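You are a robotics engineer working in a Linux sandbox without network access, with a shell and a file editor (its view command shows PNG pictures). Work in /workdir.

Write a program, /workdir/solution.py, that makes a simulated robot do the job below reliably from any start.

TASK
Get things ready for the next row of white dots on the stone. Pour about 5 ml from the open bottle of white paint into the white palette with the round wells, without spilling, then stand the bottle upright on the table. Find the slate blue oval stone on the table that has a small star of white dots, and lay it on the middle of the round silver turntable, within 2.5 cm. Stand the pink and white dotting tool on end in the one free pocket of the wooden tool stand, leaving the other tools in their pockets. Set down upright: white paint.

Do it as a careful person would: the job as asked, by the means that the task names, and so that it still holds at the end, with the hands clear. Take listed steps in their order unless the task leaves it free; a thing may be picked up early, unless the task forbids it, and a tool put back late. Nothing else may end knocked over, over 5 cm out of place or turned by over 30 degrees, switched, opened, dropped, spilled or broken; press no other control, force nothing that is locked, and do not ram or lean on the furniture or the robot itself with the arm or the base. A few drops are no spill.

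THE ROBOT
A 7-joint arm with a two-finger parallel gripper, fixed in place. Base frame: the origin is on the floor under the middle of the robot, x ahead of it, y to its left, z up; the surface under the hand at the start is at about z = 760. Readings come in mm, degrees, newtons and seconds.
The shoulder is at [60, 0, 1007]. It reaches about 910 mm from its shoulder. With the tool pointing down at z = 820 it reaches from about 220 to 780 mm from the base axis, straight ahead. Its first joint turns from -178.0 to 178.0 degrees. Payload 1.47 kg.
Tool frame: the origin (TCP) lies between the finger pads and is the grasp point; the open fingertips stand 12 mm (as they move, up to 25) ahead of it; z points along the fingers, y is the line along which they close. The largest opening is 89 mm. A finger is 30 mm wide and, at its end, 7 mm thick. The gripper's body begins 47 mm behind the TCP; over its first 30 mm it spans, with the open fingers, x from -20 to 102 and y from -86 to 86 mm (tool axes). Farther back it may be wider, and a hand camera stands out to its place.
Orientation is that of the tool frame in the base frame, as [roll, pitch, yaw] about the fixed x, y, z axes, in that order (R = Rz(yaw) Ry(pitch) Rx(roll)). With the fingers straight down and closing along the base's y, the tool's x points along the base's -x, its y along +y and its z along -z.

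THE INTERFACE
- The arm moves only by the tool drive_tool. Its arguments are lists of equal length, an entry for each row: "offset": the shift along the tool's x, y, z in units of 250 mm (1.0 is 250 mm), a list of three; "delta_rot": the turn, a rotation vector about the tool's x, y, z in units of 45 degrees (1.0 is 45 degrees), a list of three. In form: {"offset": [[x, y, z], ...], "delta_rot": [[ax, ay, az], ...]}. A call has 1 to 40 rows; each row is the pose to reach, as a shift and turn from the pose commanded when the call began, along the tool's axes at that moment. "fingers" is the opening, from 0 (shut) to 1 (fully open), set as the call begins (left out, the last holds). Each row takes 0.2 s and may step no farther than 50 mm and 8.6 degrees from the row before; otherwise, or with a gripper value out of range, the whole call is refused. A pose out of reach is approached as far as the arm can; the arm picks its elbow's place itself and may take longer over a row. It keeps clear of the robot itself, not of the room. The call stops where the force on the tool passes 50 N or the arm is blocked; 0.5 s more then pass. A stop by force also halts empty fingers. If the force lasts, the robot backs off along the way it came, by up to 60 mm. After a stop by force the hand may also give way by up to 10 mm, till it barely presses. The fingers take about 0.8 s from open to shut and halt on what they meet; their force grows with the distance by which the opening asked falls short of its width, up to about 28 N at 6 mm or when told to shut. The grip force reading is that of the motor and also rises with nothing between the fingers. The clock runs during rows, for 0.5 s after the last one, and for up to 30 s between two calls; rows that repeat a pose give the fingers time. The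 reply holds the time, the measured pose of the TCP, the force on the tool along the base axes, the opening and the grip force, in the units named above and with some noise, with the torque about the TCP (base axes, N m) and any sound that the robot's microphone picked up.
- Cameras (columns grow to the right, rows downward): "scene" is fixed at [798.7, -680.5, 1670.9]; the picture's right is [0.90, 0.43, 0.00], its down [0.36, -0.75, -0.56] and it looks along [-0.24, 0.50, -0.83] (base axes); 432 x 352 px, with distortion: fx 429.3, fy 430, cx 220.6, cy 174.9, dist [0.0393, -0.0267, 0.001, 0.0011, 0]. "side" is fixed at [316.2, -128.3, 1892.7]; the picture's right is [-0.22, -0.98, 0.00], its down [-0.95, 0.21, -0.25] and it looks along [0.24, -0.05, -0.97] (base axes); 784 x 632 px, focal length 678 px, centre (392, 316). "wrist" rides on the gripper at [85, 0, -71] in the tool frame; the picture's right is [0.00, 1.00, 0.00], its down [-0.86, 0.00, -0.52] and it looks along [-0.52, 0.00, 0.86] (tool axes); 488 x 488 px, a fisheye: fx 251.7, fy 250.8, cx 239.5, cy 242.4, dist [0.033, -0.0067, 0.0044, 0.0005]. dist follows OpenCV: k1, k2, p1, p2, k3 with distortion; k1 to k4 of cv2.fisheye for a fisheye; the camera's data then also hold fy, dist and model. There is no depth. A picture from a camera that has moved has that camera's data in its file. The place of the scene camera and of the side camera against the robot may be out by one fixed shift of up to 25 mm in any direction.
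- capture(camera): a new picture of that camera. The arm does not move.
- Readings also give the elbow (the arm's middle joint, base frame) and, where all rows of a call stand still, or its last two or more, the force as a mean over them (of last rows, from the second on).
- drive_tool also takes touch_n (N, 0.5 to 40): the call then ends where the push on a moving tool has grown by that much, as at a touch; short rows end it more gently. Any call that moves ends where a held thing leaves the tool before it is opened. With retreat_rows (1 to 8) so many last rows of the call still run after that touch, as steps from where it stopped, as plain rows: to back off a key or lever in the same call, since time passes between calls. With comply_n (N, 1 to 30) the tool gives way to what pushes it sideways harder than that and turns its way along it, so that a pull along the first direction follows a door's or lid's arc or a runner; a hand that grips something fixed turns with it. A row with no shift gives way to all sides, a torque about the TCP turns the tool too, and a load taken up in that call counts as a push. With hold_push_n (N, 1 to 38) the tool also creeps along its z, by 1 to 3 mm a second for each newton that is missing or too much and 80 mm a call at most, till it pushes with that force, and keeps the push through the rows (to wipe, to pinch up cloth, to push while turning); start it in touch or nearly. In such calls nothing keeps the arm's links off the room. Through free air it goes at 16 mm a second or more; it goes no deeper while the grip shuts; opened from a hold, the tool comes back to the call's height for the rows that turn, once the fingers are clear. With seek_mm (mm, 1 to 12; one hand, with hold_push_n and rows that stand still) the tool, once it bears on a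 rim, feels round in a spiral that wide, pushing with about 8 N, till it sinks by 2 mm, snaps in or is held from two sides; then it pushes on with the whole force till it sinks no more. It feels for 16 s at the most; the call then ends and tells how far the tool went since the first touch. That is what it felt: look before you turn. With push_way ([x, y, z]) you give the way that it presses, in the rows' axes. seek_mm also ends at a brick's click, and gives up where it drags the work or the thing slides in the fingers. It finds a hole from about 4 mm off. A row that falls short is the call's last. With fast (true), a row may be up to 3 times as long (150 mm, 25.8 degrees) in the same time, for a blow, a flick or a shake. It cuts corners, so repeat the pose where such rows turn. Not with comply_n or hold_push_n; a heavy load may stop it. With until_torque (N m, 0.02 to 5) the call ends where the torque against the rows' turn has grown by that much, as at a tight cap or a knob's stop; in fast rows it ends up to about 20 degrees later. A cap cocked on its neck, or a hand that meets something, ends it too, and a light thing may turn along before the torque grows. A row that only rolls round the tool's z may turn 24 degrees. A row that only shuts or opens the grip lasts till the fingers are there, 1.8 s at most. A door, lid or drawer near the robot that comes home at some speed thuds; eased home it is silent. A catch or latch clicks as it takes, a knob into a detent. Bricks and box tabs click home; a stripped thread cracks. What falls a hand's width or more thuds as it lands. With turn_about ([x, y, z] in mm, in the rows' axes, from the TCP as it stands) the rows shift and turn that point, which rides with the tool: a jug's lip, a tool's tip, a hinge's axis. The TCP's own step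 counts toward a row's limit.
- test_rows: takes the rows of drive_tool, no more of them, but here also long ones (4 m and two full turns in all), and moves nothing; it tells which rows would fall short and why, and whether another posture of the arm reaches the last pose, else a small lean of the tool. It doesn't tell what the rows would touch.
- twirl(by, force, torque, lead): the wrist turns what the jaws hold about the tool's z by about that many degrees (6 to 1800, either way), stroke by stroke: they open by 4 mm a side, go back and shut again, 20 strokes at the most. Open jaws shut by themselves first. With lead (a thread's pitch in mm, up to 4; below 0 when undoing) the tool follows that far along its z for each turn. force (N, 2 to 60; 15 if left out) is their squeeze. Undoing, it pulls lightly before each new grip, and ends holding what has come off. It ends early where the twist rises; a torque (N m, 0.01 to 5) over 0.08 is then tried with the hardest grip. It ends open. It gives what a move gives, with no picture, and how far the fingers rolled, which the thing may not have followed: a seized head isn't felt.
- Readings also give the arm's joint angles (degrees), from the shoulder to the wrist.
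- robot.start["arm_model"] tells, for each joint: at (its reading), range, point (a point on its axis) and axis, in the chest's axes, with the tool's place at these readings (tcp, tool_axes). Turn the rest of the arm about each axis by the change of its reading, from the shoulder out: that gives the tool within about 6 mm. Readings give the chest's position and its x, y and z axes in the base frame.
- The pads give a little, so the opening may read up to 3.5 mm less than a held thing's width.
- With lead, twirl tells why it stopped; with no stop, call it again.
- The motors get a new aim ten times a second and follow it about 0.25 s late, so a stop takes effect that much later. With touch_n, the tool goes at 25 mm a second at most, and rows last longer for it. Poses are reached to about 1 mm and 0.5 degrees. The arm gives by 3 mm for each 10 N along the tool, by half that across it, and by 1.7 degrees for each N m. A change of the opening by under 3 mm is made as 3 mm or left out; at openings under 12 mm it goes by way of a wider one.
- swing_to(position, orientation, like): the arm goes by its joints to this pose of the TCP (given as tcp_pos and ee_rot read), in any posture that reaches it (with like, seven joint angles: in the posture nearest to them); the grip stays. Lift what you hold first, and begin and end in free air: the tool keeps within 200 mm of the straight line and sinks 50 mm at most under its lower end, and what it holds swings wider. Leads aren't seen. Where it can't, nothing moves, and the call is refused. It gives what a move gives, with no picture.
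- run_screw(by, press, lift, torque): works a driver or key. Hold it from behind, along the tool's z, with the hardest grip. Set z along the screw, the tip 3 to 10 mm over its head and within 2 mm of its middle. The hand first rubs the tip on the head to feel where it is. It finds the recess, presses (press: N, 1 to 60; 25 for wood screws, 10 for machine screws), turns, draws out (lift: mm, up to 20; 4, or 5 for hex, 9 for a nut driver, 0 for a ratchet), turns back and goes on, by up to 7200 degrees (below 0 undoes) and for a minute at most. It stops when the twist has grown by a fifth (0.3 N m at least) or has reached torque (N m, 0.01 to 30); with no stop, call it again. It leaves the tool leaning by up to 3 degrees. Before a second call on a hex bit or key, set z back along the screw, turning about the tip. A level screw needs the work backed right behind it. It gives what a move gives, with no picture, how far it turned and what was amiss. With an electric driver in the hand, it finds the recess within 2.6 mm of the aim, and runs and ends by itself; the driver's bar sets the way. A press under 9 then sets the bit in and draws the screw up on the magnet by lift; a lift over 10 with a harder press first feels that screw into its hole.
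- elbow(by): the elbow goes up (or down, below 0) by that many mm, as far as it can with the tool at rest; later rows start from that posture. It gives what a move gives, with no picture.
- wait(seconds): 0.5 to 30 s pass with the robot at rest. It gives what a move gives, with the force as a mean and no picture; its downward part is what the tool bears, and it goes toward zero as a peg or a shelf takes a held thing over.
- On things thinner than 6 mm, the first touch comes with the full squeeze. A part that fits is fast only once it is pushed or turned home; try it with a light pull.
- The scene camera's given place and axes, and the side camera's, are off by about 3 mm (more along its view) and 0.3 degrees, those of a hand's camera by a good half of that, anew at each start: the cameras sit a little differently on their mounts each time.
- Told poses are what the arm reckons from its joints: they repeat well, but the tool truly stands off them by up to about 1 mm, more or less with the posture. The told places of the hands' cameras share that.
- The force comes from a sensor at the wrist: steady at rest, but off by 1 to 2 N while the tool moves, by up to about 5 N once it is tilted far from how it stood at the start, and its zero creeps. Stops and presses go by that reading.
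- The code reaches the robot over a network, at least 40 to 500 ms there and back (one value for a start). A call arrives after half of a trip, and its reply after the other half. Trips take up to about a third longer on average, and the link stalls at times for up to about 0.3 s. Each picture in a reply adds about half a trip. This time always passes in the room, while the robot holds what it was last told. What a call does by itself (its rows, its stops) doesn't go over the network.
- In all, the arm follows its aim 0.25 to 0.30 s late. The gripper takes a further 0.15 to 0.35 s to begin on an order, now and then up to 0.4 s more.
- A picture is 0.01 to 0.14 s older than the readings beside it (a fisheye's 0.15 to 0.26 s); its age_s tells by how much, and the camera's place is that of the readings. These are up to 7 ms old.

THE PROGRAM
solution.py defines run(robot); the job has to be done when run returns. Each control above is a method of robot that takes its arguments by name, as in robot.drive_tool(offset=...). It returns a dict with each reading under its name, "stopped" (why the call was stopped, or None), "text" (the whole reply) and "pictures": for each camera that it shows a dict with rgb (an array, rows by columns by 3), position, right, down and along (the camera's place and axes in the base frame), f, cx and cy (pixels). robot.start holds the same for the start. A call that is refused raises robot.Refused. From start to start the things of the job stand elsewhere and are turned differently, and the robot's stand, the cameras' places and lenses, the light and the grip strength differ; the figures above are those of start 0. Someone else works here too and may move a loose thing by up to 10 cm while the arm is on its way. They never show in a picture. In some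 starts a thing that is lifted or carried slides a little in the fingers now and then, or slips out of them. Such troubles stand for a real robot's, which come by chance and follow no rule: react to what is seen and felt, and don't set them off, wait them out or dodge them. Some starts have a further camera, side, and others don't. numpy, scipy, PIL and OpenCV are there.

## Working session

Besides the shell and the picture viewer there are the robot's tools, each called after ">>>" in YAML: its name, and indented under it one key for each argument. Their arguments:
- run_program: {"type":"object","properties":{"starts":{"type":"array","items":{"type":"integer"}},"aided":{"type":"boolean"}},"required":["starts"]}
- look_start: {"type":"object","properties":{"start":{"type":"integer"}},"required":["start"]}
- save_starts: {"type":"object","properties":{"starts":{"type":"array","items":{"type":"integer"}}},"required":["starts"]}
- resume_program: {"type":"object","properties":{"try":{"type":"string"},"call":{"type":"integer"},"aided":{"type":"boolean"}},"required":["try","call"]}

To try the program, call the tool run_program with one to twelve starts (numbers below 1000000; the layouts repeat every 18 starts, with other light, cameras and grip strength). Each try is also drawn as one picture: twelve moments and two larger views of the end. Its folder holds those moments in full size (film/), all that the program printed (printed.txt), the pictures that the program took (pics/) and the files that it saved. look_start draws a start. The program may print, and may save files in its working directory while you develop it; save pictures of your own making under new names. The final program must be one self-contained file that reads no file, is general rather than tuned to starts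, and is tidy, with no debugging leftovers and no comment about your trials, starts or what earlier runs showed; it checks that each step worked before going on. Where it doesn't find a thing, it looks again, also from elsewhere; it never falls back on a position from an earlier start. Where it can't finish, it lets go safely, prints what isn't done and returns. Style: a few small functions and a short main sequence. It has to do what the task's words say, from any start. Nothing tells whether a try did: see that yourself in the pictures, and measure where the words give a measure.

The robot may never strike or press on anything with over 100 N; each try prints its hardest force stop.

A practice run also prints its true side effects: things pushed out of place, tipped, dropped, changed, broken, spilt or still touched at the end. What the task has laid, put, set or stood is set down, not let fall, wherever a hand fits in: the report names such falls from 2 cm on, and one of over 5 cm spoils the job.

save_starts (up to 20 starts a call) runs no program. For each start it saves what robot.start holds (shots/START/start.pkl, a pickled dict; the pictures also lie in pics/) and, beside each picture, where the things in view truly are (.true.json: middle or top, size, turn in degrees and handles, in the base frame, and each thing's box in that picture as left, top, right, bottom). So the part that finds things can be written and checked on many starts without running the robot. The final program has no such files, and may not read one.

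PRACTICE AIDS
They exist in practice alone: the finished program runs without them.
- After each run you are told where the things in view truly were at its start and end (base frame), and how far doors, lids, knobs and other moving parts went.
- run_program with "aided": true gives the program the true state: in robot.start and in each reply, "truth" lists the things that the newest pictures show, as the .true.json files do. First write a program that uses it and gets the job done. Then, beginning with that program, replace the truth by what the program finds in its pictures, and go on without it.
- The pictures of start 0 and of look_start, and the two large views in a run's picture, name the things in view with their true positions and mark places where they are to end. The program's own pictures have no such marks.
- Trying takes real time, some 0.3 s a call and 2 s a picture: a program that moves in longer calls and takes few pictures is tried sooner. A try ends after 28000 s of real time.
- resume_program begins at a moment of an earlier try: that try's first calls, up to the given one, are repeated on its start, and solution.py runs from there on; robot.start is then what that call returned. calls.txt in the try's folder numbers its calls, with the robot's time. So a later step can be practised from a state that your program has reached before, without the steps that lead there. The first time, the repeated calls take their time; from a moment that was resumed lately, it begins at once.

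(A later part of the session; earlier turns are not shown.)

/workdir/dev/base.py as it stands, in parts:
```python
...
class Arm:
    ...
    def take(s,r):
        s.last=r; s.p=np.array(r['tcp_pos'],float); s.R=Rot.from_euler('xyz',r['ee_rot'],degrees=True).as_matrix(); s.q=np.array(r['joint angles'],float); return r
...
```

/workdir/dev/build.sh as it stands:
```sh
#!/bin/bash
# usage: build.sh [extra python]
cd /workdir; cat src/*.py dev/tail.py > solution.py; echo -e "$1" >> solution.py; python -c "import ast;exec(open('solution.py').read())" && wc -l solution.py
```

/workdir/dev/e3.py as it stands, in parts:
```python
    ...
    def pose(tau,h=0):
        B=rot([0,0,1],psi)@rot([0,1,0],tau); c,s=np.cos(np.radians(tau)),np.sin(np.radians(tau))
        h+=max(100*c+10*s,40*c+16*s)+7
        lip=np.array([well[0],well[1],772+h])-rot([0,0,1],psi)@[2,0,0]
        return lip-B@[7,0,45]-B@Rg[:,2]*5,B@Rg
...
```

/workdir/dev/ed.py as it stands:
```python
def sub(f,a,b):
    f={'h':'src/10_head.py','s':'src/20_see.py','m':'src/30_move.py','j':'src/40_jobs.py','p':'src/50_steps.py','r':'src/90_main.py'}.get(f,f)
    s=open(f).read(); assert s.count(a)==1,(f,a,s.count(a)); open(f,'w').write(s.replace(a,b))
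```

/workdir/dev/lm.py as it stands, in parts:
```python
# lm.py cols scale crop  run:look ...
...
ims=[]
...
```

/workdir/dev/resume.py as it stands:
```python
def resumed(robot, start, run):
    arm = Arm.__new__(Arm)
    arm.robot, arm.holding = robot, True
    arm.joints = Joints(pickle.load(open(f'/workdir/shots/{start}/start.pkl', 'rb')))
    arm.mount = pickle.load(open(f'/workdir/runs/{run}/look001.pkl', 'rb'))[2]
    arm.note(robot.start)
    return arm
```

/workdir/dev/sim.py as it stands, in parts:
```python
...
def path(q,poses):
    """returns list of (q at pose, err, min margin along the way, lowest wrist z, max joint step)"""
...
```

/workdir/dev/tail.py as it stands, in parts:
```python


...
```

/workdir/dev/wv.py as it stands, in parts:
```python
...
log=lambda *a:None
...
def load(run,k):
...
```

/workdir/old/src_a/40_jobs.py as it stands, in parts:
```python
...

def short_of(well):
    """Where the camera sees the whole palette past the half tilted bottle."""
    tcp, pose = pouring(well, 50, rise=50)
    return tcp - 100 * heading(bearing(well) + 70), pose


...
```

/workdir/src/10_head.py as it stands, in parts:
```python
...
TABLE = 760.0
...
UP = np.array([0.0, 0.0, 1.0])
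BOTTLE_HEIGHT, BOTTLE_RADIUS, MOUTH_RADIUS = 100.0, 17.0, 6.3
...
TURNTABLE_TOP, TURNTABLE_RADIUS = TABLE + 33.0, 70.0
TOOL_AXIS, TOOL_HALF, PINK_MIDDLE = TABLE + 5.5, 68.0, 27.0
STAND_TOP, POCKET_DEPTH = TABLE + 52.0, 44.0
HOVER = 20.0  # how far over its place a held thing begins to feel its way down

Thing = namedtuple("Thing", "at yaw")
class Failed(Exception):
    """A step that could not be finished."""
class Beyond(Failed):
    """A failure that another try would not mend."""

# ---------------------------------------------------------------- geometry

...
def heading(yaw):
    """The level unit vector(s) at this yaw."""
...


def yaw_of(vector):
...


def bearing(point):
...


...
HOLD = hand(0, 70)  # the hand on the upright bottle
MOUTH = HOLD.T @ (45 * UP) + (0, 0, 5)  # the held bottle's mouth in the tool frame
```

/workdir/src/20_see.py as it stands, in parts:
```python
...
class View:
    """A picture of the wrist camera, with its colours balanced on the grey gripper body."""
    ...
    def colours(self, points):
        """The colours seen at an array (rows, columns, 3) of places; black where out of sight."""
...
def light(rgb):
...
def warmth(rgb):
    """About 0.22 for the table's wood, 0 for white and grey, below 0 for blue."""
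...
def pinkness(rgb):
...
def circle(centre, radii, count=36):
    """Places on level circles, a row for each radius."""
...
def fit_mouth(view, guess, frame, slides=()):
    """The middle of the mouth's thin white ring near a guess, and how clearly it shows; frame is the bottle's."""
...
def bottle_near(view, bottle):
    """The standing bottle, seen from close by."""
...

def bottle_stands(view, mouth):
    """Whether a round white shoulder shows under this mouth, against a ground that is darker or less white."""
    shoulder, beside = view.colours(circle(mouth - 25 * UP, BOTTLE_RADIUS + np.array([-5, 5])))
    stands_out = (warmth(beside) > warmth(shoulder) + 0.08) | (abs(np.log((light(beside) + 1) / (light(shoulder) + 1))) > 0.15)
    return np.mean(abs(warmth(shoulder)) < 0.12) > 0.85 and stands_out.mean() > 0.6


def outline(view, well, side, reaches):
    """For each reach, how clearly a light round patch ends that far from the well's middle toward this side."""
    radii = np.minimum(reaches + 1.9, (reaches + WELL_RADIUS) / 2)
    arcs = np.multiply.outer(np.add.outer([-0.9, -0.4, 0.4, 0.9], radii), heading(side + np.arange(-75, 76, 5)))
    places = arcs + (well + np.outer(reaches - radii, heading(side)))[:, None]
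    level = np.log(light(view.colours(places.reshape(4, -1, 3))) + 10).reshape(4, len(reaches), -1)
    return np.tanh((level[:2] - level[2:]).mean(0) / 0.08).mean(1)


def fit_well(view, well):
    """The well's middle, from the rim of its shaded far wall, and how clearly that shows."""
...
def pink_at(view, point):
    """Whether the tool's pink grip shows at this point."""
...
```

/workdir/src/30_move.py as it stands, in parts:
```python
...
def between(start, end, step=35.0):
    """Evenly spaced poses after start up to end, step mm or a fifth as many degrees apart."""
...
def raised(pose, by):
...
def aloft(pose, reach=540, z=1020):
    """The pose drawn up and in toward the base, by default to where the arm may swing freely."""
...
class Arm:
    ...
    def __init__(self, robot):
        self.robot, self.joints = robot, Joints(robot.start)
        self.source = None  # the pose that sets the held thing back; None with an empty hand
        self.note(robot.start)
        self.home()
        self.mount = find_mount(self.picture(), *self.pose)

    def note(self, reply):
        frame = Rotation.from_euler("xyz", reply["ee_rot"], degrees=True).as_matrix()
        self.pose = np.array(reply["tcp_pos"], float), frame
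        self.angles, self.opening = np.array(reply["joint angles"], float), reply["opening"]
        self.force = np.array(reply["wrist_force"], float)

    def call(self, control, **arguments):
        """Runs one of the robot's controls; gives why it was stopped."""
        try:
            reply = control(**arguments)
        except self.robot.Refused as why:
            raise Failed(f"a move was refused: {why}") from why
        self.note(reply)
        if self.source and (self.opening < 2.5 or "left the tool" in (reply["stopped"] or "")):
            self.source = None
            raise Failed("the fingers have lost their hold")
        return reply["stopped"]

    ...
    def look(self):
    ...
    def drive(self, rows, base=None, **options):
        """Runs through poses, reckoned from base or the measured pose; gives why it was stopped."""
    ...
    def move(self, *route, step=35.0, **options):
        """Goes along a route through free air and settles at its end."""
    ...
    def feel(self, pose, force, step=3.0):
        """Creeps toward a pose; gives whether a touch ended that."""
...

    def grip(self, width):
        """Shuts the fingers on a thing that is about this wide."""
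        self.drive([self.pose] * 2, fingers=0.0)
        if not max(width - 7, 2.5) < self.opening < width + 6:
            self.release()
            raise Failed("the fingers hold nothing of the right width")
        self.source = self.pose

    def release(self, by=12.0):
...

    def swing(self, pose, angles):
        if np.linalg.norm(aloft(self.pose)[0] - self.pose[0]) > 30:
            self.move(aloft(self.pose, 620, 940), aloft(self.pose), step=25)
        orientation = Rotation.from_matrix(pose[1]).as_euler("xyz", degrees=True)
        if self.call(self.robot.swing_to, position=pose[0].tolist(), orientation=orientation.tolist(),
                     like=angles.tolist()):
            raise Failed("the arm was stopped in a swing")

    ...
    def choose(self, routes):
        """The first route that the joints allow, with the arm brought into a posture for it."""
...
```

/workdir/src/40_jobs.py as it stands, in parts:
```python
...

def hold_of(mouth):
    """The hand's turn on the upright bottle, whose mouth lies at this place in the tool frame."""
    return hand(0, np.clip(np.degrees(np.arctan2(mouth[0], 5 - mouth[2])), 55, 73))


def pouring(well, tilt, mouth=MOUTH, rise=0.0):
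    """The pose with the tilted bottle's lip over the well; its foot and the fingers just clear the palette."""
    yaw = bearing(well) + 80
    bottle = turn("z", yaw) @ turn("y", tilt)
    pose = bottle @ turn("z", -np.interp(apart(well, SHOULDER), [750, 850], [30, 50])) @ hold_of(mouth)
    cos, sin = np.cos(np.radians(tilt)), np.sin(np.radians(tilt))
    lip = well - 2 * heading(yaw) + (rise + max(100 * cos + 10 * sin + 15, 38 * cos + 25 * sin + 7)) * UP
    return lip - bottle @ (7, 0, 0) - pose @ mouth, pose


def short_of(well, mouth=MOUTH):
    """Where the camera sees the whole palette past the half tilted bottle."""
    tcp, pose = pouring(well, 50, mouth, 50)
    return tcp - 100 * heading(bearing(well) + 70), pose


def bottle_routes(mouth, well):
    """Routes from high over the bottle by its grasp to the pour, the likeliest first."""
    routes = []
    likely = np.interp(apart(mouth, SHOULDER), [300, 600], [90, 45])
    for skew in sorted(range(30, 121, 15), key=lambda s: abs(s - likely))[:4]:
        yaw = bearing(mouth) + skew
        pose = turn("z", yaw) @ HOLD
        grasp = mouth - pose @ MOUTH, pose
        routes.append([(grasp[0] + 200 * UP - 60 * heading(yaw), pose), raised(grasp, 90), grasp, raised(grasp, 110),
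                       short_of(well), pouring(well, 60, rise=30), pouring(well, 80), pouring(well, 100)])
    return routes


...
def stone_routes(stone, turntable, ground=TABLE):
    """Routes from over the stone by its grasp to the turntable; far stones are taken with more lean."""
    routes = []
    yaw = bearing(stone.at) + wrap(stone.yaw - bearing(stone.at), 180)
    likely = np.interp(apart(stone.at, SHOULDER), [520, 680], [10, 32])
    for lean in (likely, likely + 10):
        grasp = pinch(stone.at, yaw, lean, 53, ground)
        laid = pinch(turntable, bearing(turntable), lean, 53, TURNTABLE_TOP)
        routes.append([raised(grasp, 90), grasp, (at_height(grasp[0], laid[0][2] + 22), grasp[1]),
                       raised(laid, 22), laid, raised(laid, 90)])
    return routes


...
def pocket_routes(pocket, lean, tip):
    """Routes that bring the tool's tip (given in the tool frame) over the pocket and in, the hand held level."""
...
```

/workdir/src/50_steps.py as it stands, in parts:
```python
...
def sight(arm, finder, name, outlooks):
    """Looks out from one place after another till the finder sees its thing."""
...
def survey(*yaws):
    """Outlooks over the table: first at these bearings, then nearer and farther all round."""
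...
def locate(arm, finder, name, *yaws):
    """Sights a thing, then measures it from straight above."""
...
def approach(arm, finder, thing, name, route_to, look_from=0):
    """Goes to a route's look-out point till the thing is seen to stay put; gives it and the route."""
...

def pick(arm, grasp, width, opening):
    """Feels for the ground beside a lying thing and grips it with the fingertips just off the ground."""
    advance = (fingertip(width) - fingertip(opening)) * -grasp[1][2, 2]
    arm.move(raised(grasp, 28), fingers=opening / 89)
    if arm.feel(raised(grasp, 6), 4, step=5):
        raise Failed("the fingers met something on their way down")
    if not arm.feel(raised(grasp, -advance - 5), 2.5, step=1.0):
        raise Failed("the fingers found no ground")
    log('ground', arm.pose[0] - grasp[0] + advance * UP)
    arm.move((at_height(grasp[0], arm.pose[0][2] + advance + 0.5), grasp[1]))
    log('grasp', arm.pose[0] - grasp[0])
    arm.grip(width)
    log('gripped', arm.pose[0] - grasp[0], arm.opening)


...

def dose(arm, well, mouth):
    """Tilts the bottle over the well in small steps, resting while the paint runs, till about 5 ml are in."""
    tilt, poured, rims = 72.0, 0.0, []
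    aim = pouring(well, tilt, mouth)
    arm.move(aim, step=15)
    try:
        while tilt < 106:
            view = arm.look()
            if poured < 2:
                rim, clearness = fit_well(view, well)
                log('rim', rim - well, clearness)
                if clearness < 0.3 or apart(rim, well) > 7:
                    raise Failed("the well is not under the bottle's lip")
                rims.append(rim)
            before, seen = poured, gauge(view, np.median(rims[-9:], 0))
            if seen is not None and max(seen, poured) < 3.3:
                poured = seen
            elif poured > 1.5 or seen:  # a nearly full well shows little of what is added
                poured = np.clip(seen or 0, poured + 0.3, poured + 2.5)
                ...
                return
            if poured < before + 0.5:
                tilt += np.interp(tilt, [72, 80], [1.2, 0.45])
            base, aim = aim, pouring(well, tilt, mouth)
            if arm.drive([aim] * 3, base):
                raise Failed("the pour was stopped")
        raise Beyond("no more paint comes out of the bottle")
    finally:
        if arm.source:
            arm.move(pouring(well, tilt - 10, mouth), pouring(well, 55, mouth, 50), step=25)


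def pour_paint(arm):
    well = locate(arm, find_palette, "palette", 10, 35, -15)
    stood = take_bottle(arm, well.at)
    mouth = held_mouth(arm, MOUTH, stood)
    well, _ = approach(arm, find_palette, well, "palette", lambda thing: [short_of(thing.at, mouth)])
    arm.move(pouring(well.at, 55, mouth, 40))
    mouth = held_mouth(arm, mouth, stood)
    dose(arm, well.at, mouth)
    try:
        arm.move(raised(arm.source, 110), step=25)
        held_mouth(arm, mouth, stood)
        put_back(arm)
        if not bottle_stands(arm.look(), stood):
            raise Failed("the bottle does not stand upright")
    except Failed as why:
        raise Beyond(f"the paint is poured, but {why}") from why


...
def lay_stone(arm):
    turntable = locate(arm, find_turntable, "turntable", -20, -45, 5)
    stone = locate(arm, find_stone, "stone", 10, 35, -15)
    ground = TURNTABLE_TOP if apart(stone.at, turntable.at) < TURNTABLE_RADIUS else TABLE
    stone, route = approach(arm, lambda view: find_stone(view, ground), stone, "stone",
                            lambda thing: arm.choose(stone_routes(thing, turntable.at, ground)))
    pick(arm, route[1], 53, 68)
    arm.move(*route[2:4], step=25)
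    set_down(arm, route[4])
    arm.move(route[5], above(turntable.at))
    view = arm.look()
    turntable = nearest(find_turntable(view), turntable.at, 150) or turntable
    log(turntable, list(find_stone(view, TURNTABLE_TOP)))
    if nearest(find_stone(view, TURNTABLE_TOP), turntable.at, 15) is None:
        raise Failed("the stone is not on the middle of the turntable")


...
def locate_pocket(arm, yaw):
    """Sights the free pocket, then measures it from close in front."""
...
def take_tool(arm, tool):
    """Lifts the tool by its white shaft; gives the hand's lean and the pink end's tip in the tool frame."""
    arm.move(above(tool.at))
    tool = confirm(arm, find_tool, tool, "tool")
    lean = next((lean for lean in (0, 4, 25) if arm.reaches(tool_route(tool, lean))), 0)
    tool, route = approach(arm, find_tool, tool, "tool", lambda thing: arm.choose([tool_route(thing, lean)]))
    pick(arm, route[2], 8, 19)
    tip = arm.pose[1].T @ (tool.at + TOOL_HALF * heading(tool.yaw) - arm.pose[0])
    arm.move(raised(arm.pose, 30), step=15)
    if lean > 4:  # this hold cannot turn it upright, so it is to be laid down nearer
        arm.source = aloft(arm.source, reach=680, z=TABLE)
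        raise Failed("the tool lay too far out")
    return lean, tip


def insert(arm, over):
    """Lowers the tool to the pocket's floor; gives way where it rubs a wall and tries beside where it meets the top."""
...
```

View /workdir/v/m.png

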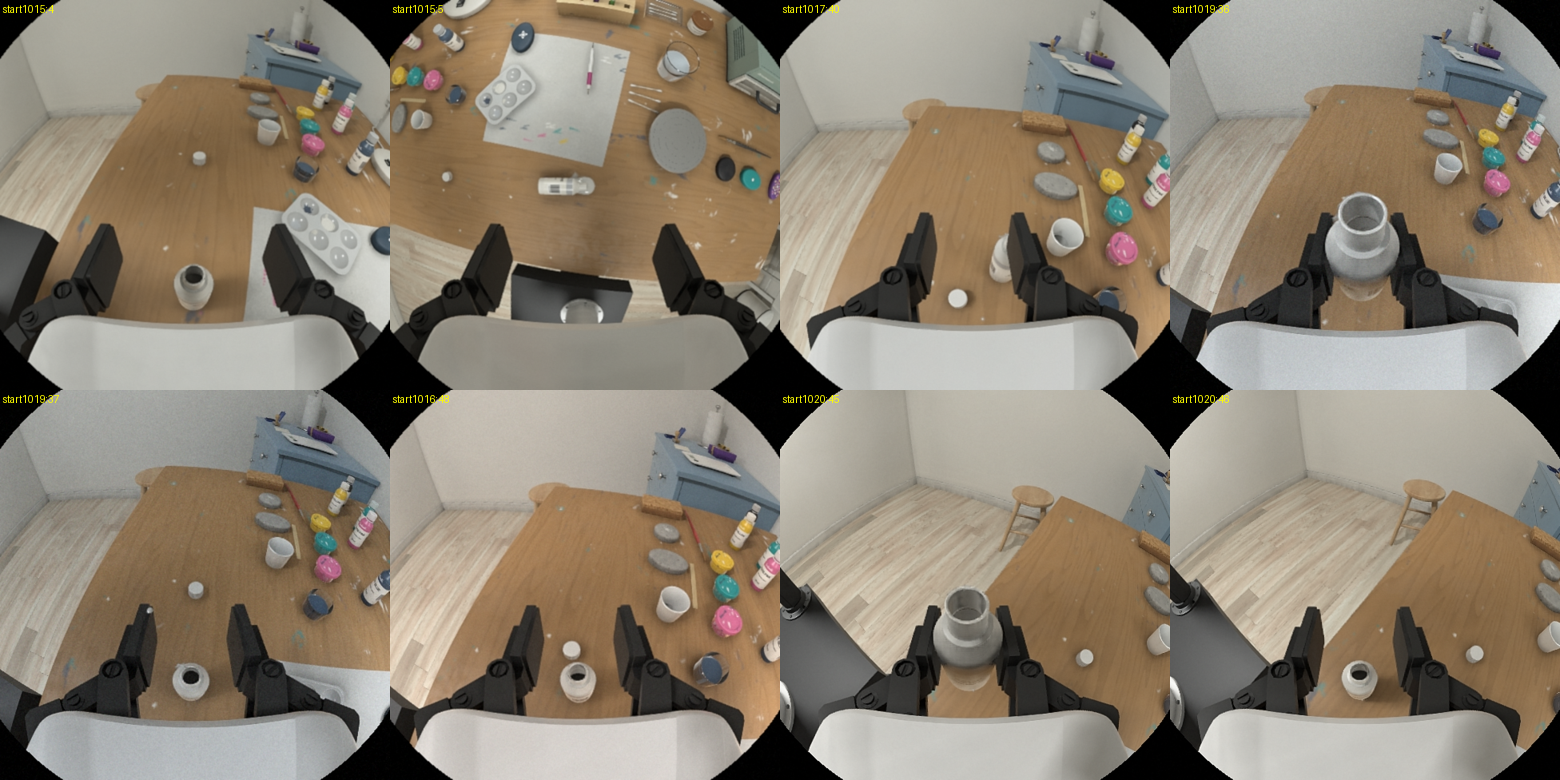

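```bash
cd /workdir; cat > dev/x6.py <<'E'
def run(robot):
    arm = resumed(robot, 7, '032_start1015'); arm.source = None
    r = robot.start; print('gripped', r['tcp_pos'], r['opening'], r['gripper_force'], r['wrist_force'])
    arm.look()
    rows = between(arm.pose, raised(arm.pose, 110), 20)
    try: arm.drive(rows + rows[-1:] * 2)
    except Failed as why: print(why)
    print(arm.pose[0], arm.opening); arm.look()
E
dev/build.sh "$(cat dev/resume.py dev/x6.py)"
```

```text
917 solution.py
```

>>> resume_program:
  try: "032_start1015"
  call: 15
  aided: true

```text
start 1015: the program ran to its end; ended at 37 s after 3 calls; force stops 0; side effects: paint white is still touched; picture: runs/033_start1015/film.png
truly, at the start (base frame, mm): white paint bottle middle [434.0, 166.0, 810.0], turned 71.0 degrees; paint palette middle [618.0, 272.0, 767.0], turned 49.0 degrees; craft table top [620.0, 150.0, 760.0], turned -90.0 degrees; slate blue oval stone middle [766.0, 263.0, 770.0], turned -87.0 degrees; turntable top top [580.0, -120.0, 793.0], turned -90.0 degrees; pink and white dotting tool middle [703.0, 94.0, 766.0], turned 4.0 degrees; free tool stand pocket top [862.0, 42.0, 768.0], turned -90.0 degrees; paint bottle cap middle [410.0, 400.0, 767.0], turned -90.0 degrees; small mixing cup middle [545.0, 495.0, 780.0], turned -90.0 degrees; blue paint pot middle [610.0, 400.0, 774.0], turned -90.0 degrees; paper towel middle [638.0, 162.0, 760.0], its own corners [[507.0, 310.0, 760.0], [489.0, 31.0, 760.0], [769.0, 13.0, 760.0], [787.0, 293.0, 760.0]], 100% lying open
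truly, at the end (base frame, mm): white paint bottle middle [433.0, 165.0, 891.0], turned 83.0 degrees; paint palette middle [618.0, 272.0, 767.0], turned 49.0 degrees; craft table top [620.0, 150.0, 760.0], turned -90.0 degrees; slate blue oval stone middle [766.0, 263.0, 770.0], turned -87.0 degrees; turntable top top [580.0, -120.0, 793.0], turned -90.0 degrees; pink and white dotting tool middle [703.0, 94.0, 766.0], turned 4.0 degrees; free tool stand pocket top [862.0, 42.0, 768.0], turned -90.0 degrees; paper towel middle [638.0, 162.0, 760.0], its own corners [[507.0, 310.0, 760.0], [489.0, 31.0, 760.0], [769.0, 13.0, 760.0], [787.0, 293.0, 760.0]], 100% lying open; paint bottle cap middle [410.0, 400.0, 767.0], turned -90.0 degrees; cotton swab middle [641.0, -35.0, 762.0], turned -100.0 degrees; blue paint pot middle [610.0, 400.0, 774.0], turned -90.0 degrees; cotton swab middle [663.0, -35.0, 762.0], turned -93.0 degrees; turntable plate middle [580.0, -120.0, 788.0], turned to -0.0 degrees (shut 0.0, open 360.0); painting turntable middle [580.0, -120.0, 770.0], turned -90.0 degrees; cotton swab middle [685.0, -35.0, 762.0], turned -86.0 degrees; small mixing cup middle [545.0, 495.0, 780.0], turned -90.0 degrees
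truly, parts that move: turntable plate turns from 0 (shut) to 360 (open) degrees: -0 at the start, -0 to -0 on the way, -0 at the end; work lamp head turns from -40 (shut) to 40 (open) degrees: -0 at the start, -0 to -0 on the way, -0 at the end
gripped [434.3, 161.4, 816.2] 33.8 27.7 [-0.2, -0.5, 0.2]
[433.8 161.6 926.6] 32.8
```

```bash
cd /workdir; python dev/lm.py 2 1.3 100,120,388,400 033_start1015:1,2; cat runs/033_start1015/log.txt
```

```text
 33.3 look 1 [ -21.   26.   14.  131.   63.   73. -155.] 33.80
 36.5 look 2 [ -23.    8.   15.  134.   63.   83. -143.] 32.80
```

View /workdir/v/m.png

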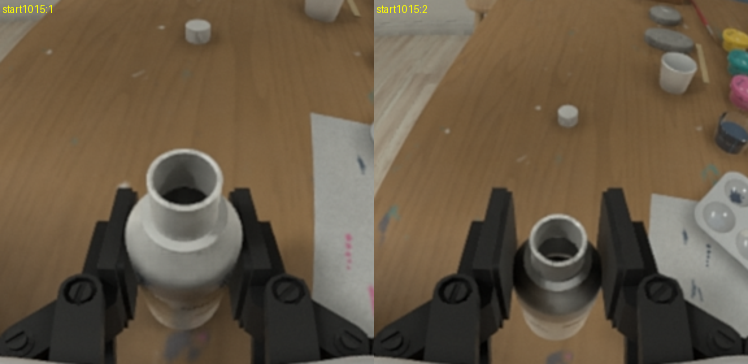

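```bash
cd /workdir; grep -n -E "mouth|set down" runs/032_start1019/log.txt | cut -c1-60; t=$(grep mouth runs/032_start1019/log.txt | tail -1 | awk '{print $1}'); grep -B1 -A6 " $t s" runs/032_start1019/calls.txt | tr '\n' ';'
cat > dev/t18.py <<'E'
import sys,re; sys.path.insert(0,'dev')
from wv import *
np.set_printoptions(precision=1, suppress=True, linewidth=250)
def band(v,pose,z=19.0):
    xs=np.arange(-75,-10,0.1); ys=np.arange(-2,2.1,0.5)
    P=np.stack(np.broadcast_arrays(xs[:,None],ys[None],z),-1)
    p=pinkness(v.colours(pose[0]+P@pose[1].T)).mean(1); top=np.percentile(p,85); on=xs[p>(top+np.percentile(p,10))/2]
    return on.min(),on.max(),top
def ball(v,pose,z=19.0):
    xs=np.arange(25,65,0.1); P=np.stack(np.broadcast_arrays(xs[:,None],np.arange(-5,5.1,0.25)[None],z),-1)
    L=light(v.colours(pose[0]+P@pose[1].T)); d=L[:,12:29].min(1)/np.median(L,1); on=xs[d<0.7]
    return on.max() if len(on) else 0
for d in sorted(glob.glob('runs/02[67]*')+glob.glob('runs/032*')):
    L=open(d+'/log.txt').read().splitlines(); looks=[]; pk=None
    for i,l in enumerate(L):
        if 'free pocket' in l: pk=re.findall(r'-?[\d.]+',l[15:])[:2]
        if ' look ' in l: looks.append(int(l.split()[2]))
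        if 'ground' in l: gr=l[13:]
        if 'gripped' in l: first=True; gp=l[14:]
        if 'probe' in l and first:
            first=False; k=looks[-1]; o=[]
            for j in (k-1,k):
                v,pose,_=load(d[5:],j); b=band(v,pose); o.append('%.1f %.1f ball %.1f'%(b[0],b[1],ball(v,pose)))
            print(d[5:],k,'pk',pk,'|',' -> '.join(o),'|',l.split('True')[1][:22],'g',gp)
E
python dev/t18.py
```

```text
8: 31.1 mouth [-0.62  0.19  0.93] 0.99
12: 36.9 mouth [-1.37 -0.59  1.7 ] 0.67
122: 92.7 mouth [-2.72 -0.09  0.91] 0.99
124:100.8 set down [-0.41 -0.22  2.01]
140:147.7 set down [0.47 0.04 1.2 ]
78 89.2 s drive_tool;79 92.7 s drive_tool;80 93.0 s capture;81 94.9 s drive_tool;82 97.2 s drive_tool;83 100.8 s drive_tool;84 102.6 s drive_tool;85 105.1 s drive_tool;026_start0 13 pk ['863.25', '-258.14'] | -59.8 -29.3 ball 54.7 -> -62.0 -31.2 ball 53.5 |  [  0.41  -0.19 -63.44 g [-0.72  0.03  2.22] 9.50
026_start2 13 pk ['861.89', '-157.54'] | -59.0 -28.7 ball 55.4 -> -59.5 -29.0 ball 54.7 |  [  0.68  -0.55 -65.42 g [-0.13 -0.06  1.62] 9.70
026_start3 13 pk ['861.26', '91.25'] | -60.3 -29.7 ball 54.5 -> -60.4 -29.6 ball 54.3 |  [ -0.08   0.19 -66.06 g [0.12 0.11 0.32] 9.50
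026_start4 13 pk ['862.93', '-157.92'] | -59.2 -28.8 ball 54.8 -> -59.3 -28.9 ball 54.6 |  [  0.13  -0.19 -65.38 g [0.17 0.   1.62] 9.60
026_start6 13 pk ['862.38', '-7.54'] | -60.7 -29.7 ball 55.1 -> -64.5 -34.7 ball 52.2 |  [  1.3   -0.77 -65.06 g [-0.5  -0.47  1.92] 9.60
027_start1 62 pk ['912.35', '-8.08'] | -59.8 -28.8 ball 55.4 -> -60.2 -28.9 ball 55.3 |  [  0.41  -0.62 -65.41 g [-0.7  -0.27  2.02] 9.50
027_start13 60 pk ['862.15', '92.19'] | -60.4 -29.7 ball 54.5 -> -61.1 -30.1 ball 54.0 |  [  0.72   0.04 -65.07 g [ 0.52 -0.07  1.72] 9.80
027_start14 55 pk ['912.14', '92.8'] | -66.3 -31.5 ball 55.1 -> -66.0 -31.3 ball 54.6 |  [  0.31  -0.36 -64.9  g [-0.26 -0.23  1.73] 9.60
027_start5 51 pk ['911.74', '91.15'] | -66.4 -31.8 ball 54.9 -> -69.1 -32.5 ball 54.9 |  [  0.63  -0.68 -46.01 g [-0.41 -0.69  1.73] 9.60
032_start1008 58 pk ['861.95', '-258.78'] | -58.9 -28.5 ball 55.2 -> -59.1 -28.6 ball 54.9 |  -44.68 [ 0.5 -0.2  0. g [-0.38  0.45  1.92] 9.40
032_start1009 64 pk ['912.24', '-7.15'] | -59.5 -28.9 ball 55.3 -> -60.7 -30.0 ball 54.5 |  -45.54 [-0.2  0.2  0. g [-0.17  0.3   1.62] 9.70
032_start1010 66 pk ['863.08', '-156.72'] | -60.7 -29.6 ball 54.5 -> -60.9 -29.7 ball 53.9 |  -26.46 [ 0.4 -0.6  0. g [-0.72 -0.02  1.62] 9.60
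032_start1010 82 pk ['860.7', '-156.37'] | -60.1 -29.4 ball 54.4 -> -60.9 -30.3 ball 53.0 |  -45.09 [0.4 0.3 0.9] g [-0.11 -0.61  1.32] 9.60
032_start1011 59 pk ['861.42', '93.05'] | -60.4 -28.9 ball 55.8 -> -60.4 -28.8 ball 55.4 |  -45.65 [0.2 0.2 1.2] g [-0.03  0.22  1.92] 9.60
032_start1012 58 pk ['862.6', '-158.18'] | -60.5 -29.8 ball 54.6 -> -60.1 -29.3 ball 54.0 |  -25.42 [-0.1  0.3  0. g [-0.65 -0.21  1.72] 9.60
032_start1012 74 pk ['860.65', '-158.09'] | -60.9 -29.9 ball 54.8 -> -60.8 -29.8 ball 54.3 |  -26.19 [ 0.  -0.3  0. g [-0.2  -0.04  1.82] 9.60
032_start1012 90 pk ['858.85', '-157.39'] | -59.1 -28.9 ball 54.8 -> -59.2 -28.8 ball 54.6 |  -44.87 [-0.2  0.2  0. g [-0.08 -0.19  2.12] 9.60
032_start1014 59 pk ['861.69', '-9.11'] | -61.2 -30.0 ball 54.8 -> -61.2 -29.7 ball 54.7 |  -28.01 [ 0.1 -0.1  1. g [ 0.03 -0.41  1.32] 9.70
032_start1014 75 pk ['862.63', '-9.41'] | -60.0 -29.3 ball 54.8 -> -60.3 -29.2 ball 54.6 |  -45.98 [-0.4 -0.1  0. g [-0.54 -0.38  1.52] 9.70
032_start1015 56 pk ['862.86', '42.36'] | -59.4 -29.1 ball 55.0 -> -60.5 -30.0 ball 54.5 |  -44.84 [0.  0.1 1.3] g [-0.59 -0.84  2.12] 9.70
032_start1016 61 pk ['862.27', '42.55'] | -59.6 -29.0 ball 55.3 -> -60.1 -29.4 ball 54.8 |  -45.71 [0.  0.1 0.7] g [ 0.02 -0.79  1.62] 9.60
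032_start1017 54 pk ['863.25', '142.55'] | -61.0 -29.9 ball 54.5 -> -61.1 -30.0 ball 54.2 |  -44.51 [0.3 0.7 1.2] g [ 0.22 -0.04  2.62] 9.70
032_start1018 63 pk ['861.78', '142.1'] | -60.4 -29.2 ball 55.3 -> -60.6 -29.3 ball 55.2 |  -45.18 [-0.2  0.1  0. g [-0.78 -0.73  1.62] 9.60
032_start1019 50 pk ['862.85', '91.86'] | -58.5 -28.1 ball 55.6 -> -59.6 -28.8 ball 54.8 |  -45.28 [-0.4 -0.3  0. g [-0.07  0.    2.02] 9.80
032_start1020 59 pk ['862.49', '42.24'] | -60.3 -29.4 ball 55.1 -> -60.5 -29.4 ball 54.6 |  -45.85 [ 0.  -0.1  1. g [0.13 0.39 1.62] 9.50
```

```bash
cd /workdir; python - <<'E'
import json,glob
T={}
for f in glob.glob('shots/0/pics/*.true.json'):
    for t in json.load(open(f))['things']: T[t['name']]=t
for k in T:
    if 'pocket' in k or 'pink and white' in k or 'white paint' in k or 'stand' in k: print({a:b for a,b in T[k].items() if a!='box'})
E
cat > dev/x6.py <<'E'
def run(robot):
    arm = resumed(robot, 11, '032_start1019'); arm.source = None
    def show(tag):
        r = robot.capture(camera='wrist'); t = [t for t in r['truth'] if t['name'] == 'white paint bottle']
        v = View(r['pictures']['wrist'], arm.pose[0] + arm.pose[1] @ arm.mount)
        m = fit_mouth(v, arm.pose[0] + arm.pose[1] @ MOUTH, arm.pose[1] @ HOLD.T, range(-15, 7, 3))
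        print(tag, arm.pose[0], arm.opening, t and (t[0]['centre'], t[0]['yaw']), m); arm.look()
    show('hover')
    arm.feel(raised(arm.pose, -35), 2.5, step=1.5); show('down')
    arm.release(); show('open')
    arm.move(raised(arm.pose, 70), step=20); show('up')
E
dev/build.sh "$(cat dev/resume.py dev/x6.py)"
```

```text
{'name': 'white paint bottle', 'centre': [279.0, 112.0, 810.0], 'size': [34.0, 34.0, 100.0], 'yaw': 57.0, 'tilt': 0, 'foot_top_z': [760.0, 860.0]}
{'name': 'pink and white dotting tool', 'centre': [703.0, -206.0, 766.0], 'size': [136.0, 10.0, 10.0], 'yaw': 4.0, 'tilt': 11, 'foot_top_z': [759.0, 772.0]}
{'name': 'free tool stand pocket', 'top': [862.0, -258.0, 768.0], 'size': [13.0, 13.0], 'yaw': -90.0}
920 solution.py
```

>>> resume_program:
  try: "032_start1019"
  call: 82
  aided: true

```text
start 1019: the program ran to its end; ended at 108 s after 11 calls; force stops 0; side effects: none; picture: runs/034_start1019/film.png
truly, at the start (base frame, mm): white paint bottle middle [428.0, 313.0, 810.0], turned -76.0 degrees; paint palette middle [576.0, 287.0, 767.0], turned -101.0 degrees; craft table top [620.0, 200.0, 760.0], turned -90.0 degrees; slate blue oval stone middle [780.0, 261.0, 769.0], turned -87.0 degrees; turntable top top [580.0, -70.0, 793.0], turned -90.0 degrees; pink and white dotting tool middle [703.0, 144.0, 766.0], turned 4.0 degrees; free tool stand pocket top [862.0, 92.0, 768.0], turned -90.0 degrees; turntable plate middle [580.0, -70.0, 788.0], turned to -0.0 degrees (shut 0.0, open 360.0); cotton swab middle [641.0, 15.0, 762.0], turned -100.0 degrees; cotton swab middle [663.0, 15.0, 762.0], turned -93.0 degrees; paper towel middle [638.0, 212.0, 760.0], its own corners [[507.0, 360.0, 760.0],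 [490.0, 81.0, 760.0], [769.0, 63.0, 760.0], [787.0, 343.0, 760.0]], 100% lying open; cotton swab middle [685.0, 15.0, 762.0], turned -86.0 degrees; rinsing water cup middle [750.0, -35.0, 798.0], turned -90.0 degrees; black round stone middle [550.0, -230.0, 770.0], turned -82.0 degrees; paint bottle cap middle [410.0, 450.0, 767.0], turned -90.0 degrees
truly, at the end (base frame, mm): white paint bottle middle [429.0, 306.0, 810.0], turned -66.0 degrees; paint palette middle [576.0, 287.0, 767.0], turned -101.0 degrees; craft table top [620.0, 200.0, 760.0], turned -90.0 degrees; slate blue oval stone middle [780.0, 261.0, 769.0], turned -87.0 degrees; turntable top top [580.0, -70.0, 793.0], turned -90.0 degrees; pink and white dotting tool middle [703.0, 144.0, 766.0], turned 4.0 degrees; free tool stand pocket top [862.0, 92.0, 768.0], turned -90.0 degrees; paint bottle cap middle [410.0, 450.0, 767.0], turned -90.0 degrees; blue paint pot middle [610.0, 450.0, 774.0], turned -90.0 degrees; paper towel middle [638.0, 212.0, 760.0], its own corners [[507.0, 360.0, 760.0], [490.0, 81.0, 760.0], [769.0, 63.0, 760.0], [787.0, 343.0, 760.0]], 100% lying open; small mixing cup middle [545.0, 545.0, 780.0], turned -90.0 degrees; pink pot lid middle [650.0, 535.0, 784.0], turned -90.0 degrees; pink paint pot middle [650.0, 535.0, 773.0], turned -90.0 degrees; paint bottle cap middle [750.0, 490.0, 856.0], turned -105.0 degrees; blue paint bottle middle [750.0, 490.0, 810.0], turned -105.0 degrees; wooden stirring stick middle [603.0, 620.0, 761.0], turned -94.0 degrees
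truly, parts that move: turntable plate turns from 0 (shut) to 360 (open) degrees: -0 at the start, -0 to -0 on the way, -0 at the end; work lamp head turns from -40 (shut) to 40 (open) degrees: -0 at the start, -0 to -0 on the way, -0 at the end
hover [429.2 309.1 836.4] 32.8 ([428.0, 311.0, 829.0], -66.0) (array([427.8 , 315.47, 880.13]), np.float32(0.9877401))
down [428.7 309.3 817.8] 32.8 ([428.0, 311.0, 811.0], -66.0) (array([427.22, 315.97, 860.96]), np.float32(0.99025464))
open [428.6 309.3 817.8] 45.2 ([429.0, 306.0, 810.0], -66.0) (array([429.39, 305.79, 862.71]), np.float32(0.9806617))
up [429.5 308.3 887.6] 45.2 ([429.0, 306.0, 810.0], -66.0) (array([427.36, 322.18, 936.1 ]), np.float32(0.21932612))
```

```bash
cd /workdir; python - <<'E'
exec(open('dev/ed.py').read())
def cut(f,a,b,new):
    f={'h':'src/10_head.py','s':'src/20_see.py','m':'src/30_move.py','j':'src/40_jobs.py','p':'src/50_steps.py','r':'src/90_main.py'}[f]
    s=open(f).read(); i=s.index(a); j=s.index(b,i) if b else len(s); open(f,'w').write(s[:i]+new+s[j:])
open('dev/ed.py','a').write('''def cut(f,a,b,new):
    f={'h':'src/10_head.py','s':'src/20_see.py','m':'src/30_move.py','j':'src/40_jobs.py','p':'src/50_steps.py','r':'src/90_main.py'}[f]
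    s=open(f).read(); i=s.index(a); j=s.index(b,i) if b else len(s); open(f,'w').write(s[:i]+new+s[j:])
''')
cut('j','def hold_of','def pouring','')
sub('j','@ hold_of(mouth)','@ HOLD')
sub('j','raised(grasp, 90), grasp, raised(grasp, 110),','raised(grasp, 90), grasp, raised(grasp, CARRY),')
sub('h','''HOVER = 20.0  # how far over its place a held thing begins to feel its way down
''','''CARRY = 50.0  # how high the bottle and the stone are carried: just clear of the low things on the table
HOVER = 20.0  # how far the tool's tip stays over the stand
''')
sub('j','''laid[0][2] + 22), grasp[1]),
                       raised(laid, 22), laid''','''laid[0][2] + HOVER), grasp[1]),
                       raised(laid, HOVER), laid''')
sub('h',"# how far the tool's tip stays over the stand","# how far over its place a held thing begins to feel its way down")
sub('m','''        self.force = np.array(reply["wrist_force"], float)
''','')
sub('m','self.source = None  # the pose that sets the held thing back; None with an empty hand','self.way_back = None  # the poses over and at the place that the held thing came from')
sub('m','''        if self.source and (self.opening < 2.5 or "left the tool" in (reply["stopped"] or "")):
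            self.source = None''','''        if self.way_back and (self.opening < 2.5 or "left the tool" in (reply["stopped"] or "")):
            self.way_back = None''')
cut('m','    def grip','    def swing','''    def take(self, width, lift):
        """Shuts the fingers on a thing that is about this wide and lifts it."""
        self.drive([self.pose] * 2, fingers=0.0)
        log('gripped', self.opening)
        if not max(width - 7, 2.5) < self.opening < width + 6:
            self.release()
            raise Failed("the fingers hold nothing of the right width")
        self.way_back = [raised(self.pose, lift), self.pose]
        self.move(self.way_back[0], step=15)

    def release(self, by=12.0):
        self.way_back = None
        self.drive([self.pose] * 3, fingers=min(1.0, (self.opening + by) / 89))

''')
sub('p','def pick(arm, grasp, width, opening):','def pick(arm, grasp, width, opening, lift):')
sub('p','ground beside a lying thing and grips it with','ground beside a lying thing and takes it with')
cut('p',"    log('grasp'",'def dose','''    arm.take(width, lift)


def set_down(arm, pose):
    """Lowers what is held till it touches, near this pose, and lets go."""
    if not arm.feel(raised(pose, -15), 2.5, step=1.5):
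        raise Failed("the held thing found nothing to rest on")
    log('set down', arm.pose[0] - pose[0])
    arm.release()


def put_back(arm):
    """Sets the held thing down where it was taken from."""
    over, place = arm.choose([arm.way_back])
    arm.move(over, step=25)
    set_down(arm, place)
    arm.move(over, step=20)


# ---------------------------------------------------------------- the paint

def take_bottle(arm, well):
    """Finds the bottle and lifts it; gives it as it stood."""
    seen = sight(arm, find_bottle, "bottle", survey(45, 15, 65))
    bottle, route = approach(arm, lambda view: bottle_near(view, seen), seen, "bottle",
                             lambda thing: arm.choose(bottle_routes(thing.at, well)), look_from=1)
    arm.move(raised(route[2], 70), fingers=0.72)
    if arm.feel(route[2], 4, step=5):
        raise Failed("the fingers met something beside the bottle")
    arm.take(2 * BOTTLE_RADIUS, CARRY)
    return bottle


def held_mouth(arm, view, before):
    """The mouth's place in the tool frame, seen anew where it shows; a bottle that has slid far is not poured."""
    tcp, pose = arm.pose
    mouth, clearness = fit_mouth(view, tcp + pose @ MOUTH, pose @ HOLD.T, range(-36, 7, 3))
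    log('mouth', HOLD @ (pose.T @ (mouth - tcp) - MOUTH), clearness)
    mouth = pose.T @ (mouth - tcp) if clearness > 0.75 else before
    if np.linalg.norm(mouth - before) > 9 or arm.opening < 2 * BOTTLE_RADIUS - 4:
        raise Failed("the bottle has slid in the fingers")
    return mouth


''')
sub('p','''                rim, clearness = fit_well(view, well)
''','''                held_mouth(arm, view, mouth)
                rim, clearness = fit_well(view, well)
''')
sub('p','''        if arm.source:
            arm.move(pouring''','''        if arm.way_back:
            arm.move(pouring''')
cut('p','def pour_paint','# ------------','''def pour_paint(arm):
    well = locate(arm, find_palette, "palette", 10, 35, -15)
    bottle = take_bottle(arm, well.at)
    mouth = held_mouth(arm, arm.look(), MOUTH)
    well, _ = approach(arm, find_palette, well, "palette", lambda thing: [short_of(thing.at)])
    arm.move(pouring(well.at, 55, mouth, 40), step=25)
    dose(arm, well.at, held_mouth(arm, arm.look(), mouth))
    try:
        put_back(arm)
        arm.move(raised(arm.pose, 90 - CARRY))
        if not bottle_stands(arm.look(), bottle):
            raise Failed("the bottle does not stand upright")
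    except Failed as why:
        raise Beyond(f"the paint is poured, but {why}") from why


''')
sub('j','def short_of(well, mouth=MOUTH):','def short_of(well):')
sub('j','pouring(well, 50, mouth, 50)','pouring(well, 50, rise=50)')
sub('p','''pick(arm, route[1], 53, 68)
    arm.move(*route[2:4], step=25)''','''pick(arm, route[1], 53, 68, TURNTABLE_TOP + HOVER - ground)
    arm.move(route[2], step=25)''')
sub('p','set_down(arm, route[4])','set_down(arm, route[3])')
sub('p','arm.move(route[5], above','arm.move(route[4], above')
cut('j','        routes.append([raised(grasp, 90), grasp, (at','    return routes','''        routes.append([raised(grasp, 90), grasp, raised(laid, HOVER), laid, raised(laid, 90)])
''')
sub('h','how high the bottle and the stone are carried','how high the bottle is carried')
cut('p','    pick(arm, route[2], 8, 19)',None,'''    pick(arm, route[2], 8, 19, 30)
    if lean > 4:  # this hold cannot turn it upright, so it is to be laid down nearer
        arm.way_back = [aloft(pose, reach=680, z=TABLE) for pose in arm.way_back]
        raise Failed("the tool lay too far out")
    tcp, pose = arm.way_back[1]
    return lean, pose.T @ (tool.at + TOOL_HALF * heading(tool.yaw) - tcp)


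def insert(arm, over):
    """Lowers the tool to the pocket's floor; where it meets the rim it tries round about, the closer the deeper it got."""
    aims, deepest, pose = [over[0]], -np.inf, over[1]
    while aims:
        aim = aims.pop(0)
        arm.move((aim, pose), step=15)
        if not arm.feel(raised((aim, pose), -HOVER - POCKET_DEPTH - 12), 2.5, step=1.5):
            raise Failed("the tool found no floor in the pocket")
        depth = aim[2] - HOVER - arm.pose[0][2]
        log('probe', (aim - over[0])[:2], depth)
        arm.look()  # dev
        if depth > 0.75 * POCKET_DEPTH:
            return
        arm.move((aim, pose), step=15)
        if depth > deepest + 5:
            deepest, ways = depth, yaw_of(pose[:, 2]) + np.array([180, 60, 300, 0, 120, 240])
            aims = list(aim + np.interp(depth, [8, 14, 20, 24], [8, 3.5, 3.5, 1.8]) * heading(ways))
    raise Failed("the tool does not find the pocket")


def stand_tool(arm):
    tool = sight(arm, find_tool, "tool", survey(-5, 20, -30))
    pocket = locate_pocket(arm, bearing(tool.at))
    lean, tip = take_tool(arm, tool)
    arm.look()  # dev
    near, over, _ = arm.choose(pocket_routes(pocket.at, lean, tip))
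    arm.move(near, over, step=20)
    arm.look()  # dev
    try:
        insert(arm, over)
        arm.release(9)
        arm.move((arm.pose[0] - 60 * arm.pose[1][:, 2], arm.pose[1]), step=15)
        if not pink_at(arm.look(), pocket.at + 5 * UP):
            raise Failed("the tool does not stand in the pocket")
    finally:
        arm.move(aloft(arm.pose, np.inf, over[0][2]), near, step=20)

''')
cut('s','def bottle_stands','def outline','''def bottle_stands(view, bottle):
    """Whether the mouth shows near its old place, over a round white shoulder that stands out from the ground."""
    for mouth, _ in bottle_near(view, bottle):
        shoulder, beside = view.colours(circle(mouth - 25 * UP, BOTTLE_RADIUS + np.array([-5, 5])))
        differs = (warmth(beside) > warmth(shoulder) + 0.08) | (abs(light(beside) - light(shoulder)) > 0.15 * light(shoulder))
        return np.mean(abs(warmth(shoulder)) < 0.12) > 0.85 and differs.mean() > 0.6
    return False


''')
sub('r','''        if arm.source:
            put_back(arm)
    except Failed:
        if arm.source:''','''        if arm.way_back:
            put_back(arm)
    except Failed:
        if arm.way_back:''')
sub('dev/resume.py','arm.robot, arm.holding = robot, True','arm.robot, arm.way_back = robot, None')
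E
dev/build.sh "STEPS=[pour_paint,lay_stone,stand_tool]"; grep -n "source" src/*.py
cat > dev/t19.py <<'E'
import sys,re,time; sys.path.insert(0,'dev')
from wv import *
np.set_printoptions(precision=1, suppress=True, linewidth=250)
def m(run,k):
    v,(tcp,pose),_=load(run,k); p,cl=fit_mouth(v,tcp+pose@MOUTH,pose@HOLD.T,range(-36,7,3)); return HOLD@(pose.T@(p-tcp)-MOUTH),cl
t0=time.time(); print('slid',m('033_start1015',1),m('033_start1015',2),(time.time()-t0)/2)
for d in sorted(glob.glob('runs/027*')+glob.glob('runs/032*')):
    L=open(d+'/log.txt').read().splitlines(); ks=[]; stood=None; after=None
    for l in L:
        w=l.split()
        if w[1]=='look': k=int(w[2])
        if w[1]=='rim': ks.append(k)
        if w[1]=='bottle': stood=np.array([float(x) for x in re.findall(r'-?[\d.]+',l[13:])[:3]])
        if w[1]=='set' and after is None: after=k+1
    if not ks: continue
    ref=m(d[5:],ks[0]-1); R=[m(d[5:],k) for k in ks[::2]]
    dev=np.array([(np.linalg.norm(p-ref[0]),c) for p,c in R]); ok=dev[:,1]>0.75
    v=load(d[5:],after)[0]
    print(d[5:],'ref %.2f'%ref[1],'clear',ok.sum(),'/',len(ok),'max dev clear %.1f'%dev[ok,0].max(initial=0),'unclear %.1f min cl %.2f'%(dev[:,0].max(),dev[:,1].min()),'stands',bottle_stands(v,Thing(stood,0)),'%.2f'%fit_mouth(v,stood,np.eye(3))[1])
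E
python dev/t19.py
```

```text
894 solution.py
slid (array([-0. ,  0.2,  0.2]), np.float32(0.99642086)) (array([ -1. ,   0. , -30.3]), np.float32(0.9970413)) 0.30084657669067383
027_start1 ref 0.93 clear 4 / 17 max dev clear 2.8 unclear 7.0 min cl 0.51 stands True 0.71
027_start13 ref 0.80 clear 0 / 18 max dev clear 0.0 unclear 11.6 min cl 0.51 stands True 0.45
027_start14 ref 0.85 clear 0 / 14 max dev clear 0.0 unclear 10.0 min cl 0.51 stands True 0.48
027_start5 ref 0.91 clear 0 / 13 max dev clear 0.0 unclear 26.1 min cl 0.42 stands True 0.54
032_start1008 ref 0.82 clear 0 / 18 max dev clear 0.0 unclear 6.7 min cl 0.65 stands True 0.66
032_start1009 ref 0.95 clear 2 / 17 max dev clear 3.2 unclear 6.9 min cl 0.49 stands True 0.55
032_start1010 ref 0.85 clear 1 / 22 max dev clear 1.6 unclear 7.5 min cl 0.49 stands True 0.43
032_start1011 ref 0.85 clear 0 / 17 max dev clear 0.0 unclear 10.3 min cl 0.54 stands True 0.43
032_start1012 ref 0.79 clear 0 / 16 max dev clear 0.0 unclear 7.5 min cl 0.57 stands True 0.67
032_start1014 ref 0.94 clear 14 / 16 max dev clear 3.0 unclear 3.0 min cl 0.67 stands True 0.46
032_start1016 ref 0.91 clear 5 / 18 max dev clear 3.6 unclear 5.4 min cl 0.60 stands True 0.59
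032_start1017 ref 0.90 clear 0 / 12 max dev clear 0.0 unclear 20.1 min cl 0.44 stands False 0.15
032_start1018 ref 0.61 clear 0 / 18 max dev clear 0.0 unclear 2.2 min cl 0.55 stands True 0.46
032_start1019 ref 0.67 clear 0 / 12 max dev clear 0.0 unclear 11.1 min cl 0.39 stands True 0.62
032_start1020 ref 0.85 clear 0 / 16 max dev clear 0.0 unclear 9.9 min cl 0.55 stands True 0.32
```

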